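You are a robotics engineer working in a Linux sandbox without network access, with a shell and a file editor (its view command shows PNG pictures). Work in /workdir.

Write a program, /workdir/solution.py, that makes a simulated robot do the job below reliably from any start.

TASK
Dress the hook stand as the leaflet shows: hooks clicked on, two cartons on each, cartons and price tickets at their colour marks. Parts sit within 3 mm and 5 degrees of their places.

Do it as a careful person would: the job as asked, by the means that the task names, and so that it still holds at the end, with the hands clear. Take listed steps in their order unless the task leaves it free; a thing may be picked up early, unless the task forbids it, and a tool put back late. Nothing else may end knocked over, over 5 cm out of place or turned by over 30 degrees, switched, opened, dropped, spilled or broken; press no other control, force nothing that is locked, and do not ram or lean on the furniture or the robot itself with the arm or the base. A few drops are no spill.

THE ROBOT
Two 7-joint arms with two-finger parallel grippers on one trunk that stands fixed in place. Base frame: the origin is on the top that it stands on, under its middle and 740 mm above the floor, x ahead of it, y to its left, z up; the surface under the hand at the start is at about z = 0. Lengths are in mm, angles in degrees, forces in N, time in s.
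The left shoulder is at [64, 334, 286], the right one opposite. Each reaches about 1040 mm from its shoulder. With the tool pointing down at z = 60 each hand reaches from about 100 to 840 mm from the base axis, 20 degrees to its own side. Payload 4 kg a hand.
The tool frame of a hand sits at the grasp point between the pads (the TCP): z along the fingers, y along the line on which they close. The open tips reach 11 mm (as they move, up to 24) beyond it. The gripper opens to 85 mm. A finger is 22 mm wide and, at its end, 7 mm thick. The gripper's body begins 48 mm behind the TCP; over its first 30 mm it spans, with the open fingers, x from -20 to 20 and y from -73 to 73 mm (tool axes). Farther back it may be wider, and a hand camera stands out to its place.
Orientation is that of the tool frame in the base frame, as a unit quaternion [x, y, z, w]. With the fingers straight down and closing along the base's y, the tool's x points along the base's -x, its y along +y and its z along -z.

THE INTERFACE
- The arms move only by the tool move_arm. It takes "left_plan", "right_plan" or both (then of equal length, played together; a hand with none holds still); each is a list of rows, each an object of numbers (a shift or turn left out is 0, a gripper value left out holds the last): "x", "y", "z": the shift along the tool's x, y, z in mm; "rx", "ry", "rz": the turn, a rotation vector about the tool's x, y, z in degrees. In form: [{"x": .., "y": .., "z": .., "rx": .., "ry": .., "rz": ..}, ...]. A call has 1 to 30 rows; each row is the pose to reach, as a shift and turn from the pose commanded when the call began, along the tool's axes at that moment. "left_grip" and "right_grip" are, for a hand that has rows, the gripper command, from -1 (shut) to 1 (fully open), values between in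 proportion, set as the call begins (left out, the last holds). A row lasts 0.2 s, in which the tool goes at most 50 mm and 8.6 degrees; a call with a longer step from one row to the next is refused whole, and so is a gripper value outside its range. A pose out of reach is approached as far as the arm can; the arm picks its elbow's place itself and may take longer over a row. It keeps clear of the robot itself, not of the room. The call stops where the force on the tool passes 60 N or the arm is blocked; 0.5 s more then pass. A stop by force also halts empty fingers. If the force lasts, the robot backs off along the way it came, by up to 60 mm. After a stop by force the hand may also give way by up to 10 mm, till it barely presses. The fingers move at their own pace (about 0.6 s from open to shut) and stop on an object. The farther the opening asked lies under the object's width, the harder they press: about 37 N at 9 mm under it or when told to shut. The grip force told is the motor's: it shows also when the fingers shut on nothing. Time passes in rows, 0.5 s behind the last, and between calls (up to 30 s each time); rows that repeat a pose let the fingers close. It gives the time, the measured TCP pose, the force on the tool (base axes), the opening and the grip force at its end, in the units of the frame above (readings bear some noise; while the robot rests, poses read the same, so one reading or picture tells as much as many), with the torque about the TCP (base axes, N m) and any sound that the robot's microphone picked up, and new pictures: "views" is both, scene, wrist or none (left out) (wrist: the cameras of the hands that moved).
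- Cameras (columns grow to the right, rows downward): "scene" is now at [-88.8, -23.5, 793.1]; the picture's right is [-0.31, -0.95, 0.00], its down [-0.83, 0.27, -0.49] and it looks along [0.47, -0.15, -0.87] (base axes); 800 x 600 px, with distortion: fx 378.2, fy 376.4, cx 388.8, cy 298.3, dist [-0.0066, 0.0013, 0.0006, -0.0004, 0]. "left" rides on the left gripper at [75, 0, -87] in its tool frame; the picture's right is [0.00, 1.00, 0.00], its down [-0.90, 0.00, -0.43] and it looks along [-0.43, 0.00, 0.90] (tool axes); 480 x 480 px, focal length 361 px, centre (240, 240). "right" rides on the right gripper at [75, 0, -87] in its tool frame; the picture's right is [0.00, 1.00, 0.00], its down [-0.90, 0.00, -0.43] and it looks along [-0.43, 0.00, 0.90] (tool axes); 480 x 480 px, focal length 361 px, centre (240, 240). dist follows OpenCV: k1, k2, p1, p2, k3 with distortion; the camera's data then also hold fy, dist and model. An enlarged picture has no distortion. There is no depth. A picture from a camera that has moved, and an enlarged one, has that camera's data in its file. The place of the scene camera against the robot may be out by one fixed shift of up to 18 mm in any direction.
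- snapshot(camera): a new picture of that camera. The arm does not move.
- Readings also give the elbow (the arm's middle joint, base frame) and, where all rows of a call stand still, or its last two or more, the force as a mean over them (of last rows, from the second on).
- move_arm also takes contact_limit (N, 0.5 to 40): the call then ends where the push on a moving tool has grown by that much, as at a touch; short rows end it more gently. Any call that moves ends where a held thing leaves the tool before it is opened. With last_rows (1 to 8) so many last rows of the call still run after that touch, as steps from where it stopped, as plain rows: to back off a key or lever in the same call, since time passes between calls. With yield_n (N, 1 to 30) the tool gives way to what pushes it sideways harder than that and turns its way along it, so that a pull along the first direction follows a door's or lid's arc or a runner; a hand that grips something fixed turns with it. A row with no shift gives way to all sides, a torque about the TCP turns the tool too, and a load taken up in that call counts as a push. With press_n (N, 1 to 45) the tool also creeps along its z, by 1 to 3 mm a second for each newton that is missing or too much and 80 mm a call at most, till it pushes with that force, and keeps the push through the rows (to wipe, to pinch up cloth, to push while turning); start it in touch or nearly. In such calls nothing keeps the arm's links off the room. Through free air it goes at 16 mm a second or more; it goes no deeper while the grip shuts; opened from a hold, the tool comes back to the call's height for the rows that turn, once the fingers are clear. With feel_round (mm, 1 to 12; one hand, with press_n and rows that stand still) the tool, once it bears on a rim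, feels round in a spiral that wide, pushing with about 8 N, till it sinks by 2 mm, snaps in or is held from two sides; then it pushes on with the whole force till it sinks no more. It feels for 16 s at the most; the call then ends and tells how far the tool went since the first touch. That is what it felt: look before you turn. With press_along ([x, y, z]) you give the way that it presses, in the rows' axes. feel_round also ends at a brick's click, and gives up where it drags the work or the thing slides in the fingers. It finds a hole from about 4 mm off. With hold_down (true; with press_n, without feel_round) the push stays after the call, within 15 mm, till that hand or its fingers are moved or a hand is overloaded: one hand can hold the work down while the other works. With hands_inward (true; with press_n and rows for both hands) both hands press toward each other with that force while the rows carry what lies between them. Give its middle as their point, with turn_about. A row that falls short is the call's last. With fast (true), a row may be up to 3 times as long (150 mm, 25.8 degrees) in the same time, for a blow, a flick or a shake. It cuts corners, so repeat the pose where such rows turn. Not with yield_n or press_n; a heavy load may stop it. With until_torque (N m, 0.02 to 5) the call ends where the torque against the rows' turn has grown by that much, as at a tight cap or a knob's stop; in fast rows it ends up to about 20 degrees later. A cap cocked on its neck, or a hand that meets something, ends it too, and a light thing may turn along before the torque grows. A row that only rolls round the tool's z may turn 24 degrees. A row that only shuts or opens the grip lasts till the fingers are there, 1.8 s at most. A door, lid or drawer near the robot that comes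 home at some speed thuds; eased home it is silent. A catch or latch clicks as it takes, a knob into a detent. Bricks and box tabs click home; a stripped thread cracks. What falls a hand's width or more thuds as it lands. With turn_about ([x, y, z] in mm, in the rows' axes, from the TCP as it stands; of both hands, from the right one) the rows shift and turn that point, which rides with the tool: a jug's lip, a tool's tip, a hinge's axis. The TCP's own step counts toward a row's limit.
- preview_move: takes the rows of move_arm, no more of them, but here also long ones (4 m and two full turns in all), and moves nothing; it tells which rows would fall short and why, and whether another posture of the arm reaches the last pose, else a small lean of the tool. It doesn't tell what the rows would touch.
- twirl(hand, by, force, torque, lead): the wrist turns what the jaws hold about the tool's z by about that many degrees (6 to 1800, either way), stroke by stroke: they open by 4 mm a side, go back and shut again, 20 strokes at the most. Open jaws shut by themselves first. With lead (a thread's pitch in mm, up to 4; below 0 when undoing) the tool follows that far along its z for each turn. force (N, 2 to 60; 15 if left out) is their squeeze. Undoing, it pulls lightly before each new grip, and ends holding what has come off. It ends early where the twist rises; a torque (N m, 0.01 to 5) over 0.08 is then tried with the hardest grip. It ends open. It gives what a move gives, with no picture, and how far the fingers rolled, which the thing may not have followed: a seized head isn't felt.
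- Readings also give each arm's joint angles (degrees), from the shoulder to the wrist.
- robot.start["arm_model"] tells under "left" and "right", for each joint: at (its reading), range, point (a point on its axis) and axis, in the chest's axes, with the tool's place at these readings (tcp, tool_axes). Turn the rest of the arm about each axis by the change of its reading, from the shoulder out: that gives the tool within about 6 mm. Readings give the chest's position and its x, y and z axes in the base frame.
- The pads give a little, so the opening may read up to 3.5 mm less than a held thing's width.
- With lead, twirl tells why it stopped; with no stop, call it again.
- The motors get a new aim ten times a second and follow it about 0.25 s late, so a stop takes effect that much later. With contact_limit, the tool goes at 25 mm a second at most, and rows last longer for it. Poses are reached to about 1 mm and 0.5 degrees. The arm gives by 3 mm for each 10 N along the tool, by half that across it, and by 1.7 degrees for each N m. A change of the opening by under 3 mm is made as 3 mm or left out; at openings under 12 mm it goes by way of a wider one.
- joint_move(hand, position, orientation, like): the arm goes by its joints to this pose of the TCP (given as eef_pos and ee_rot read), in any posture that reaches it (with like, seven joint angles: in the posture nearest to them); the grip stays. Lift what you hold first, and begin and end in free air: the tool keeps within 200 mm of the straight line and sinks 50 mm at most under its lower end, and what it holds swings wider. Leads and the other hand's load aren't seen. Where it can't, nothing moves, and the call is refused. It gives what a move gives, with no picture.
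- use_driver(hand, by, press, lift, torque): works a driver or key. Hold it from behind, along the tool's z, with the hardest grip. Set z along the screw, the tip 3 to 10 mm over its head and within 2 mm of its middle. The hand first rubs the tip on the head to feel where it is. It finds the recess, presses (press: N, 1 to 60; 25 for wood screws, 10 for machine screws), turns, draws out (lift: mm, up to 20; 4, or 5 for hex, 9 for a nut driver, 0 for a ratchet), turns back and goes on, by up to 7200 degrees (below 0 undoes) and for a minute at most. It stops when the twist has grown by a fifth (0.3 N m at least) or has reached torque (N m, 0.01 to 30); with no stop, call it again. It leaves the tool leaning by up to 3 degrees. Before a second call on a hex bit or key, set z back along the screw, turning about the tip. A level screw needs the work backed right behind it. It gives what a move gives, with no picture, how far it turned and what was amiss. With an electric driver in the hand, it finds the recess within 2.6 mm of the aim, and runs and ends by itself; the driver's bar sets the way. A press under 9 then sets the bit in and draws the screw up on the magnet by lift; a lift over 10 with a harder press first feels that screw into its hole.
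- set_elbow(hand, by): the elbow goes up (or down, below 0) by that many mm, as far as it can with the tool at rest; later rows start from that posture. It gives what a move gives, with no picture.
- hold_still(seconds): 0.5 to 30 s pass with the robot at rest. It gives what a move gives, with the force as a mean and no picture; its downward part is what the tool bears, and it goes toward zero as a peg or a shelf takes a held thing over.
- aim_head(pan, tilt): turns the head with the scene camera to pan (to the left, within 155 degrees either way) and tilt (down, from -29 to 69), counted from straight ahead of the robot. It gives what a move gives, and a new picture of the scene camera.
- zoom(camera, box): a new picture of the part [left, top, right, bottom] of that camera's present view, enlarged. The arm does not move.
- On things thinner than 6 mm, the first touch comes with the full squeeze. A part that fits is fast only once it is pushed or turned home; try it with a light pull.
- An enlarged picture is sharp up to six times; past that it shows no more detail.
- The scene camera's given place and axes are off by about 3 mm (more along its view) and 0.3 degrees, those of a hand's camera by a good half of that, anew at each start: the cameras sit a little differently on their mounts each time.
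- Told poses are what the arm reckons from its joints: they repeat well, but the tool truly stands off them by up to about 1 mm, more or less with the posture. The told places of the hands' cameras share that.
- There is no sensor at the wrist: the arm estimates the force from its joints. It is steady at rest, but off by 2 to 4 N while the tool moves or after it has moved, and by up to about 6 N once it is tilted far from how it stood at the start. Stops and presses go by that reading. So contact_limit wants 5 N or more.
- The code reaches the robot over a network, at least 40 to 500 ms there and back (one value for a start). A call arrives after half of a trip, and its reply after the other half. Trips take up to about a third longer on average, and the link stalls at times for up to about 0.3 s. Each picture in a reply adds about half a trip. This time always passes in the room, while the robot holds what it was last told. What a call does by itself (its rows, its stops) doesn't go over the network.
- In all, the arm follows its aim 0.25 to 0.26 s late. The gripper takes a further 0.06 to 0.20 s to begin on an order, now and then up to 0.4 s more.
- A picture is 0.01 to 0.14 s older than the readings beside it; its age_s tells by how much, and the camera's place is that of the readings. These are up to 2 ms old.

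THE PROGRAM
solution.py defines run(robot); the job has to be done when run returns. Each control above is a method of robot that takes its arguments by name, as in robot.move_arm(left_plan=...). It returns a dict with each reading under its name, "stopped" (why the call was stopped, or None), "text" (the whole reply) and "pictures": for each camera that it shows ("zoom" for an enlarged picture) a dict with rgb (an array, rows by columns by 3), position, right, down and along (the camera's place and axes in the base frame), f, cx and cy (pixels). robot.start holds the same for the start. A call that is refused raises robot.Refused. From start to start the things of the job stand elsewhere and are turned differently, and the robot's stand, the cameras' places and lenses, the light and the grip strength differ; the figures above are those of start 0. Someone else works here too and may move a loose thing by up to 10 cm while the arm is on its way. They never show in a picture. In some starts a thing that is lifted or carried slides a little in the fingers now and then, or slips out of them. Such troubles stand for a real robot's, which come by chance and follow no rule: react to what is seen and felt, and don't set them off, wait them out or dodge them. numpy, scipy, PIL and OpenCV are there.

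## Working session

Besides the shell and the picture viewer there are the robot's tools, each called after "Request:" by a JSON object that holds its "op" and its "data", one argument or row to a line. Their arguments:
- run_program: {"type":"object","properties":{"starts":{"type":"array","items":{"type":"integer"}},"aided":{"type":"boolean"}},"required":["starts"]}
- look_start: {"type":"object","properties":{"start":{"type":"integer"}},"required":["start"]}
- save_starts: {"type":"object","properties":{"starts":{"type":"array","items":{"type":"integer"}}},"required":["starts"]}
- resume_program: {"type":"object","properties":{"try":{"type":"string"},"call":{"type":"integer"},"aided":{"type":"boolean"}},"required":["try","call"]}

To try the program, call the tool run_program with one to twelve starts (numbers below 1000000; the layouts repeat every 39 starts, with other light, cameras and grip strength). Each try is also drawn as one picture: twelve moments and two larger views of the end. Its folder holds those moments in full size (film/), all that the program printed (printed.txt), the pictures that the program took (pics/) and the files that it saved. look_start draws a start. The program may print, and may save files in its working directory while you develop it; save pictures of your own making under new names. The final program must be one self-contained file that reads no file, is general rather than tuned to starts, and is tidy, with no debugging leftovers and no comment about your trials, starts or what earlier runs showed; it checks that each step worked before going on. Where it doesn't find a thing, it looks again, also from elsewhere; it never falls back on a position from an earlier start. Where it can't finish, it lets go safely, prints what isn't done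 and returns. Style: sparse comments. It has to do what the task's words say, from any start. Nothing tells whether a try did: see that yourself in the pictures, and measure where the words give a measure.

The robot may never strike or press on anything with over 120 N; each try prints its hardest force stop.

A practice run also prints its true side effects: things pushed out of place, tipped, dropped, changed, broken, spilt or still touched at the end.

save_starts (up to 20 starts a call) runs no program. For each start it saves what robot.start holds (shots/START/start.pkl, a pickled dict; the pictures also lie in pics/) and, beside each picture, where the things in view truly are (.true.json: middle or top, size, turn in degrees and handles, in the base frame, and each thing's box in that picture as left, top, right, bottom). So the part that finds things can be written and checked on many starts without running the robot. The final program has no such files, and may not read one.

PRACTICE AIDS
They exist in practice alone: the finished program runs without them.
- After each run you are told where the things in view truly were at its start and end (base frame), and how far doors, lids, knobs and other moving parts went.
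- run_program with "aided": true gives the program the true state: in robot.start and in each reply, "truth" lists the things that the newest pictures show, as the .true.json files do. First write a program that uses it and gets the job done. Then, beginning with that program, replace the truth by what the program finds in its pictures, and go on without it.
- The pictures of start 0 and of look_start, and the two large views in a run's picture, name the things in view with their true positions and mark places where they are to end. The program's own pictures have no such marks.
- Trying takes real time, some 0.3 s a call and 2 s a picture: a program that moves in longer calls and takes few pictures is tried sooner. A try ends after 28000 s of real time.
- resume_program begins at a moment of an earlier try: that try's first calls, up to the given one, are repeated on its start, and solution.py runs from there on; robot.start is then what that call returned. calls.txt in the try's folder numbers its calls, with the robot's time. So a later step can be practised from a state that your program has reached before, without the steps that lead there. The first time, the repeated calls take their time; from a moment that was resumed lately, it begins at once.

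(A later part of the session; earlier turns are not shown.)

```bash
cd /workdir && cat src/f_work.py; cat dev/trace.py; cat dev/replay.py
```

```text
# ---------------------------------------------------------------- looking about

def head_search(robot):
    """The head's view and the stand in it; the head turns if the stand isn't in sight."""
    picture, (pan, tilt) = robot.start["pictures"]["scene"], robot.start["head pan, tilt"]
    for turn in (0, 25, -25, 55, -55):
        if turn:
            picture = robot.aim_head(pan=float(pan + turn), tilt=float(tilt))["pictures"]["scene"]
        view = View(picture, camera_of(picture))
        result = find_stand(view, itertools.product(range(160, 520, 110), range(-440, 441, 110)))
        if result.support > 0.5:
            return view, level(result.X, 0.0)
    raise Trouble("the stand is not in sight")


def level(X, z):
    return pose(*X[:2, 3], z, heading(X))


class Scout:
    """Takes the nearer arm about the table and keeps the world up to date with what its camera sees."""

    def __init__(self, robot):
        head, stand = head_search(robot)
        self.arm, self.other = sorted((Arm(robot, side) for side in ("left", "right")),
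                                      key=lambda arm: np.linalg.norm(arm.reach.shoulder - stand[:3, 3]))
        self.world = World(stand, self.arm.reach.shoulder, self.other.reach.shoulder)
        self.world.chart(head)
        self.load = self.in_hand = None

    def planner(self, *without):
        return Planner(self.arm.reach, self.world, (self.load, *without))

    def make_room(self):
        x, y, _ = self.other.reach.shoulder
        self.other.fold(pose(x + 400, y, 1020, pitch=-110, roll=180))
        if np.abs(self.arm.read("joint angles") - self.arm.reach.solve(self.arm.tool)[0]).max() > 90:
            self.arm.fold(raised(self.arm.tool, 60))

    def travel(self, B, opening=None):
        """Go to B by a clear way and take a picture there."""
        arm = self.arm
        balls = hand_balls(round(max(arm.gap, opening or 0)))
        if self.load:
            balls = with_load(balls, self.load.shape, self.in_hand)
        way = self.planner().route(arm.tool, B, balls, bool(self.load))
        if way is None:
            raise Trouble("no clear way")
        arm.aim = arm.tool
        arm.go(way, opening=opening, look=True)
        note("travel", six(arm.tool), np.round(apart(arm.tool, B), 1), arm.read("joint angles").round(), "sag", round(arm.sag()))
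        if arm.sag() > 70:
            arm.lift_elbow()
        if max(apart(arm.tool, B)) > 6:
            arm.go(B, look=True)
            if max(apart(arm.tool, B)) > 6:
                raise Trouble("the arm falls short")
        return arm.view

    def viewpoints(self, target, distance, sides, slants):
        planner, balls = self.planner(), hand_balls(FULL_GAP)
        for side, slant in itertools.product(sides, slants):
            B = looking(target, distance, side, slant)
            if self.arm.reach.room(B) > 4 and lowest(B, balls) > LAYER + 15 and planner.gap(B, balls) > 18:
                yield B

    def calibrate(self):
        """Three views of the stand give its place, the camera's seat on the hand and the order of the colours."""
        arm, world = self.arm, self.world
        for _ in range(3):
            views, S = [], world.stand
            for side in heading(S) + np.array([-65, 0, 65]) * np.sign(-arm.reach.shoulder[1]):
                for B in self.viewpoints(carry(S, (70, 0, 40)), 430, (side, side + 25, side - 25), (30, 20, 40, 10)):
                    views.append(self.travel(B, FULL_GAP))
                    world.chart(arm.view)
                    break
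            told = [view.camera for view in views]
            result = fit(STAND, "stand", S, views, (20, 20, 0.1, 0.02, 0.02, 3), 12, mount=(2, 2, 3, 0.2, 0.2, 0.2))
            shown, count = world.marks(views, result.X)
            colours = [COLOURS[i] for i in shown.argmax(1)]
            note("calibrate", six(result.X), np.round(result[1:], 2), colours, shown.max(1).round(), count)
            if len(views) > 1 and result.support > 0.6 and len(set(colours)) == 4 and all(shown.max(1) > 0.6 * count):
                arm.trim = arm.trim @ inv(told[0]) @ views[0].camera
                world.set_stand(level(result.X, 0.0))
                return colours, views
            self.seek_stand(arm.view)
        raise Trouble("the stand and its marks can't be made out")

    def seek_stand(self, view):
        x, y, _ = carry(self.world.stand, STAND.middle)
        result = find_stand(view, itertools.product((x - 60, x + 60), (y - 60, y + 60)))
        note("seek stand", None if result.X is None else six(result.X), np.round(result[1:], 2))
        if result.support > 0.5:
            self.world.set_stand(level(result.X, 0.0))

    def sight_stand(self, reach=3.0):
        """Measure the stand in the newest picture."""
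        world, view = self.world, self.arm.view
        blocks = Boxes(world.things() + HEAD_POLE)
        result = fit(STAND, "stand", world.stand, [view], (reach, reach, 0.7, 0.15, 0.15, reach / 4), reach, blocks=blocks)
        shown, count = world.marks([view], result.X)
        note("stand", six(result.X), np.round(result[1:], 2), round(shown.max(1).sum()), count.sum())
        if result.support < 0.5 or shown.max(1).sum() < 0.8 * count.sum():
            return False
        world.set_stand(level(result.X, np.clip(result.X[2, 3], -2, 2)))
        return True

    def find_stand_again(self):
        for side in (0, 50, -50):
            S = self.world.stand
            for B in self.viewpoints(carry(S, (60, 0, 40)), 520, (heading(S) + side,), (15, 25, 5, 35)):
                self.seek_stand(self.travel(B))
                if self.sight_stand():
                    return
                break
        raise Trouble("the stand can't be found")

    def notice(self, fallen=False):
        self.world.check(self.arm.view, [self.load])
        self.world.search([self.arm.view], [self.load], fallen)

    def hunt(self, found, around, spread, views=(), limit=14, fallen=False):
        """Look over the table, nearest to `around` first and from changing sides, until `found()`."""
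        world, cells, views = self.world, GRID.reshape(-1, 3) + (0, 0, 20), list(views)
        want = np.exp(-np.linalg.norm((cells - around)[:, :2], axis=1) / spread)
        want *= np.linalg.norm(cells - self.arm.reach.shoulder, axis=1) < 900

        def sight(view):
            blocks = Boxes(world.screens() + world.strangers)
            near = (np.linalg.norm(cells - view.eye, axis=1) < 560) & (want > 0)
            near[near] = view.shows(cells[near], blocks, 45)
            return near

        for view in views:
            want[sight(view)] *= 0.3
        for _ in range(limit):
            if found():
                return True
            want *= world.depth_on_top(cells) > 0
            target = cells[cv2.GaussianBlur(want.reshape(GRID.shape[:2]), (0, 0), 4).argmax()]
            out = math.degrees(math.atan2(*(target - self.arm.reach.shoulder)[1::-1]))
            poses = [B for distance in (430, 500) for B in
                     self.viewpoints(target, distance, out + np.array([0, 45, -45, 90, -90]), (10, 30, -10, -30))]
            best = max(poses, key=lambda B: want[sight(self.arm.foresee(B))].sum(), default=None)
            want *= 1 - 0.5 * (np.linalg.norm(cells - target, axis=1) < 100)
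            if best is None:
                continue
            try:
                views.append(self.travel(best, FULL_GAP))
            except Trouble as trouble:
                note("hunt", trouble)
                continue
            want[sight(views[-1])] *= 0.15
            world.chart(views[-1])
            world.check(views[-1])
            world.search(views, fallen=fallen)
            note("hunt", target.round(), len(world.known()))
        return found()


# ---------------------------------------------------------------- the work

class Dresser(Scout):
    def __init__(self, robot):
        super().__init__(robot)
        self.jobs, self.trail = [], []

    def prepare(self):
        world = self.world
        self.make_room()
        colours, views = self.calibrate()
        self.jobs = jobs_for(colours)
        for n in range(1, len(views) + 1):
            world.search(views[n:] + views[:n])
        self.hunt(lambda: len(world.known()) == len(world.parts), world.stand[:3, 3], 700, views, 12)
        world.chart(self.arm.view)

    def done(self, job):
        return any(part.job is job for part in self.world.parts)

    def left(self):
        return [job for job in self.jobs if not self.done(job)]

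    def dress(self):
        failures = 0
        while self.left() and failures < 6:
            job = self.left()[0]
            note("=====", job.name)
            try:
                self.do(job)
                failures = 0 if self.done(job) else failures
            except Trouble as trouble:
                note("TROUBLE", trouble)
                failures += 1
                self.back_out()

    def do(self, job):
        plan = self.choose(job)
        self.take(plan)
        if plan.spot is not None:
            self.set_down(plan)
            return
        self.approach(job, plan.hold)
        {HOOK: self.clip_on, CARTON: self.hang, TICKET: self.slot_in}[job.shape](job, plan.hold)

    def choose(self, job):
        kind = [p for p in self.world.parts if p.shape is job.shape and p.paint == job.paint and p.job is None]
        if not self.hunt(lambda: any(part.X is not None for part in kind), kind[0].last_seen, 250, fallen=True):
            raise Trouble("the part can't be found")
        plans = [self.planner(part).direct(part, part.X, job) for part in kind if part.X is not None]
        if not any(plan and plan.worth > 10 for plan in plans):
            plans = [self.planner(part).plan(part, job) for part in kind if part.X is not None]
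        if not any(plans):
            raise Trouble("there is no way to take the part")
        return max(filter(None, plans), key=lambda plan: plan.worth)

    def work(self, *legs, **how):
        """Move among things; the way is kept, to back out by it."""
        self.trail.append(self.arm.aim)
        return self.arm.go(*legs, **how)

    def back_out(self):
        arm = self.arm
        arm.aim = arm.tool
        if self.trail:
            arm.go(*self.trail[::-1], step=15)
        self.trail = []
        if self.load:
            self.load.X, self.load = None, None
            raise RuntimeError("load left")

    def take(self, plan):
        arm, part, hold, X, opening = self.arm, plan.part, plan.hold, plan.X, plan.opening
        note("take", part.paint, six(X), "worth", round(plan.worth, 1), "lean", six(hold.tool)[3:], opening, None if plan.spot is None else six(plan.spot))
        for _ in range(3):
            view = self.travel(hover(X @ hold.tool, hand_balls(opening)), opening)
            self.notice()
            if part.X is None:
                raise Trouble("the part has gone")
            result = self.world.measure(part, part.X, [view], 3.0)
            shift = part.shape.differs(X, result.X)
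            note("  part", six(result.X), np.round(result[1:], 2), round(shift, 1))
            if result.support < 0.5 or result.fill < 0.1:
                part.forget()
                raise Trouble("the part is not as it seemed")
            part.X = result.X
            X = min((part.X @ twin for twin in part.shape.twins), key=lambda Y: apart(X, Y)[1])
            ease, opening = self.planner(part).descent(X @ hold.tool, hold.width)
            if ease < 0.5:
                raise Trouble("no room for the hand")
            if shift < 10:
                break
        else:
            raise Trouble("the part doesn't stay in its place")
        tool, top = X @ hold.tool, arm.tool[2, 3]
        if abs(opening - arm.gap) > 3 or shift > 3:
            arm.go(raised(tool, top - tool[2, 3]), opening=opening)
        if self.work(raised(tool, max(top - tool[2, 3] - 25, 0)), tool, touch=8):
            raise Trouble("the hand met something")
        arm.fingers(0)
        note("  gap", arm.gap, np.round(apart(arm.tool, tool), 1))
        if not hold.width - 5 < arm.gap < hold.width + 2:
            arm.fingers(opening)
            raise Trouble("the grip missed")
        self.load, self.in_hand, part.on_stand = part, inv(hold.tool), None
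        arm.go(raised(tool, 20), step=10)
        arm.go(hover(tool, with_load(hand_balls(hold.width), part.shape, self.in_hand)))
        self.trail = []

    def sight_load(self):
        """Measure how the part lies in the fingers."""
        arm, part, view = self.arm, self.load, self.arm.view
        tool = view.camera @ inv(arm.mount)
        pads = tool @ pose(z=tip_reach(arm.gap) - 6)
        best = None
        for pitch, x, z in [(0, 0, 0), *itertools.product((0, 12, -12, 24, -24), (0, 7, -7), (0, 8))]:
            X = pads @ pose(x, 0, z, pitch=pitch) @ inv(pads) @ tool @ self.in_hand
            result = fit(part.shape, part.paint, X, [view], (4, 1, 4, 0.7, 7, 0.7), 4.0, about=pads)
            best = max(best or result, result, key=merit)
            if best.support > 0.75:
                break
        note("  load", six(inv(self.in_hand) @ inv(tool) @ best.X), np.round(best[1:], 2))
        if best.support < 0.45:
            raise Trouble("the part can't be made out in the hand")
        part.X, self.in_hand = best.X, inv(tool) @ best.X

    def bring(self, on_stand):
        return self.world.stand @ on_stand @ inv(self.in_hand)

    def measure(self):
        self.sight_load()
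        if not self.sight_stand():
            raise Trouble("the stand is not where it was")

    def approach(self, job, hold):
        """Bring the part before its place, and line it up by the camera."""
        self.travel(self.planner().gate(job, inv(self.in_hand)))
        self.sight_load()
        if not self.sight_stand(7.0):
            self.find_stand_again()
            raise Trouble("the stand has been moved")
        self.notice()
        self.work(self.bring(job.near), step=25, look=True)
        self.line_up(job.near)

    def line_up(self, on_stand, tolerance=2.5):
        for _ in range(4):
            self.measure()
            error = self.load.shape.differs(self.load.X, self.world.stand @ on_stand)
            note("  line up", six(inv(self.world.stand @ on_stand) @ self.load.X), round(error, 1))
            if error < tolerance:
                return
            self.arm.go(self.bring(on_stand), step=5, look=True)
        raise Trouble("the part won't line up")

    def let_go(self, job, hold):
        part = self.load
        self.arm.fingers(hold.width + RELEASE[part.shape])
        self.load, self.trail = None, []
        return part

    def clip_on(self, job, hold):
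        arm, world = self.arm, self.world
        if self.work(self.bring(raised(job.near, -2)), self.bring(raised(job.goal, HOOK_LET_GO)), touch=7):
            raise Trouble("the hook caught on the rail")
        part = self.let_go(job, hold)
        arm.go(raised(arm.aim, 45), step=15)
        presser = world.stand @ job.goal @ pose(-1, 0, 28, pitch=20, roll=180) @ pose(-11, 0, -tip_reach(0))
        arm.go(raised(presser, 25), opening=0, look=True)
        self.examine(part, job, raised(job.goal, 1.5))
        for force in (24, 34):
            self.work(raised(presser, 6), raised(presser, -force / 2), touch=force)
            clicked = arm.heard("snap")
            note("  press", six(inv(presser) @ arm.tool), arm.read("force"), clicked)
            self.back_out()
            if clicked:
                break
        else:
            raise Trouble("the hook did not click")
        arm.go(raised(presser, 50), opening=60, look=True)
        self.accept(part, job)

    def hang(self, job, hold):
        arm = self.arm
        threaded = raised(job.goal, 3.5)
        if self.work(self.bring(job.near @ pose(-2)), self.bring(threaded), touch=6, look=True):
            raise Trouble("the carton caught on the hook")
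        self.line_up(threaded)
        arm.go(self.bring(threaded), self.bring(raised(job.goal, -0.2)), step=2)
        part = self.let_go(job, hold)
        arm.go(arm.aim @ pose(z=-45), raised(arm.aim @ pose(z=-45), 35), step=15, look=True)
        self.accept(part, job)

    def slot_in(self, job, hold):
        arm = self.arm
        touched = self.work(self.bring(raised(job.near, -1)), self.bring(raised(job.goal, -0.5)), touch=7)
        height = (inv(self.world.stand @ job.goal) @ arm.tool @ self.in_hand)[2, 3]
        note("  slot", touched, round(height, 1), arm.read("force"))
        if height > 2:
            raise Trouble("the ticket caught on its slot")
        part = self.let_go(job, hold)
        arm.go(arm.aim @ pose(z=-30), raised(arm.aim @ pose(z=-30), 70), step=15, look=True)
        self.accept(part, job)

    def set_down(self, plan):
        arm, part = self.arm, self.load
        balls = with_load(hand_balls(plan.hold.width), part.shape, self.in_hand)
        self.travel(hover(plan.spot @ inv(self.in_hand), balls))
        self.sight_load()
        self.notice()
        tool = plan.spot @ inv(self.in_hand)
        self.work(raised(tool, arm.aim[2, 3] - tool[2, 3] - 15), raised(tool, 12), step=20)
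        self.work(raised(tool, -0.3), touch=6)
        arm.fingers(plan.hold.width + 14)
        part.X, self.load, self.trail = plan.spot, None, []
        arm.go(raised(tool, 35), step=10)
        arm.go(hover(tool, balls), look=True)
        self.notice()

    def examine(self, part, job, expected):
        """Measure a part on the stand; how far it is from its goal."""
        world = self.world
        part.X = world.stand @ expected
        self.sight_stand()
        result = world.measure(part, world.stand @ expected, [self.arm.view], 3.0, (3, 3, 3, 3, 3, 3))
        note("  examine", six(inv(world.stand @ job.goal) @ result.X), np.round(result[1:], 2))
        part.X = result.X
        return result

    def accept(self, part, job):
        self.examine(part, job, job.goal)
        part.job, part.on_stand = job, inv(self.world.stand) @ part.X


def run(robot):
    dresser = Dresser(robot)
    dresser.prepare()
    dresser.dress()
    print("left:", [job.name for job in dresser.left()])


# ---- development only: record and trace
import pickle as _pickle, time as _time, traceback as _tb
_run = run
class _Tap:
    def __init__(s, robot):
        s.r, s.Refused, s.start, s.log, s.n = robot, robot.Refused, robot.start, [], 0
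        s.keep('start', {}, robot.start)
    def keep(s, name, args, reply):
        r = dict(reply)
        if r.get('pictures'):
            r['pictures'] = {k: dict(p, rgb=cv2.imencode('.png', np.ascontiguousarray(p['rgb']))[1]) for k, p in r['pictures'].items()}
        with open('replies.pkl', 'ab') as f: _pickle.dump((name, args, r), f)
    def __getattr__(s, name):
        def call(**args):
            try:
                reply = getattr(s.r, name)(**args)
            except s.Refused as e:
                s.keep(name, args, {'refused': str(e)}); note('REFUSED', name, str(e)[:200]); raise
            s.n += 1; _T['n'] = s.n; _T['clock'] = reply.get('clock', _T['clock'])
            s.keep(name, args, reply)
            h = [l for l in reply.get('text', '').split('\n') if l.startswith('heard')]
            if reply.get('stopped') or h: note('  !', (reply.get('stopped') or '')[:150], h)
            return reply
        return call
_T = dict(n=0, clock=0)
def note(*a):
    with open('trace.txt', 'a') as f: print(f"[{_T['n']:3d} {_T['clock']:6.1f}]", *a, file=f)
def six(X):
    return np.round([*X[:3, 3], *Rotation.from_matrix(X[:3, :3]).as_euler('ZYX', degrees=True)], 1).tolist()
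def run(robot):
    t = _time.process_time()
    try:
        _run(_Tap(robot))
    except Exception:
        note(_tb.format_exc()); print(_tb.format_exc())
    print('calls', _T['n'], 'clock', _T['clock'], 'cpu', round(_time.process_time() - t))
"""Replays a run's replies through the run's own solution.py; keeps, for each picture, the view and the world as it stood after it."""
import sys, pickle, copy, os, re
sys.path.insert(0, '/workdir/dev')
import lib
from lib import *
def snapshots(run):
    cache = f'/tmp/snap_{run}.pkl'
    if not os.path.exists(cache):
        src = open(f'/workdir/runs/{run}/solution.py').read().split('# ---- development only')[0]
        G = dict(note=lambda *a: None, six=six, __name__='old'); exec(src, G)
        R = Fake(run); out = {}; D = []
        kinds = {G['HOOK']: 'hook', G['CARTON']: 'carton', G['TICKET']: 'ticket'}
        class Tap:
            start, Refused = R.start, R.Refused
            def __getattr__(s, name):
                def call(**a):
                    keep(); return getattr(R, name)(**a)
                return call
        def keep():
            if not D or not hasattr(D[0], 'world'): return
            d = D[0]; v = d.arm.view; r = R.log[min(R.i, len(R.log) - 1)][2]
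            if v is None or d.arm.side not in (r.get('pictures') or {}): return
            out[R.i] = dict(side=d.arm.side, camera=v.camera, balance=v.balance, hand=v.hand, tool=v.camera @ inv(d.arm.mount), gap=d.arm.gap, stand=d.world.stand, in_hand=d.in_hand,
                parts=[(kinds[p.shape], p.paint, p.X, p is d.load, p.on_stand) for p in d.world.parts])
        init = G['Scout'].__init__
        def hook(s, robot): D.append(s); init(s, robot)
        G['Scout'].__init__ = hook
        try: G['run'](Tap())
        except BaseException as e: print('replay ended:', repr(e)[:100]); keep()
        pickle.dump(out, open(cache, 'wb'))
    return pickle.load(open(cache, 'rb'))
SH = dict(hook=HOOK, carton=CARTON, ticket=TICKET)
class Run:
    def __init__(s, run):
        s.snap, s.log = snapshots(run), replies(run)
    def view(s, n):
        d = s.snap[n]; v = View(s.log[n][2]['pictures'][d['side']], d['camera'], d['balance'], Arm.fingers_at(d['tool'], d['gap'])); v.d = d
        return v
    def world(s, n):
        d = s.snap[n]; b = np.array([60., -330 if d['side'] == 'right' else 330, 286]); W = World(d['stand'], b, b * (1, -1, 1)); W.load = None
        W.top = (d['stand'][:2, 3] + (-490, -700), d['stand'][:2, 3] + (250, 700))
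        for p, (k, c, X, held, on) in zip(W.parts, d['parts']):
            p.X, p.on_stand = X, on
            if held: W.load = p
        return W
    def show(s, n, k=1.25):
        v, W = s.view(n), s.world(n); im = draw(v, [], k)
        for p in W.known():
            im = np.where((d := draw(v, [(p.shape, p.X, (255, 0, 255) if p is W.load else (255, 255, 0))], k, blocks=Boxes(W.screens([p])))) != draw(v, [], k), d, im)
        im = np.where((d := draw(v, [(STAND, W.stand, (0, 255, 0))], k, blocks=Boxes(W.things()))) != draw(v, [], k), d, im)
        im = im[::-1, ::-1].copy(); cv2.putText(im, str(n), (5, 20), 0, .7, (255, 255, 255), 2)
        return im
if __name__ == '__main__':
    r = Run(sys.argv[1]); ns = [int(a) for a in sys.argv[2:]]; k = 1.25 if len(ns) < 7 else .94
    grid([r.show(n, k) for n in ns], 3 if len(ns) < 7 else 4)
```

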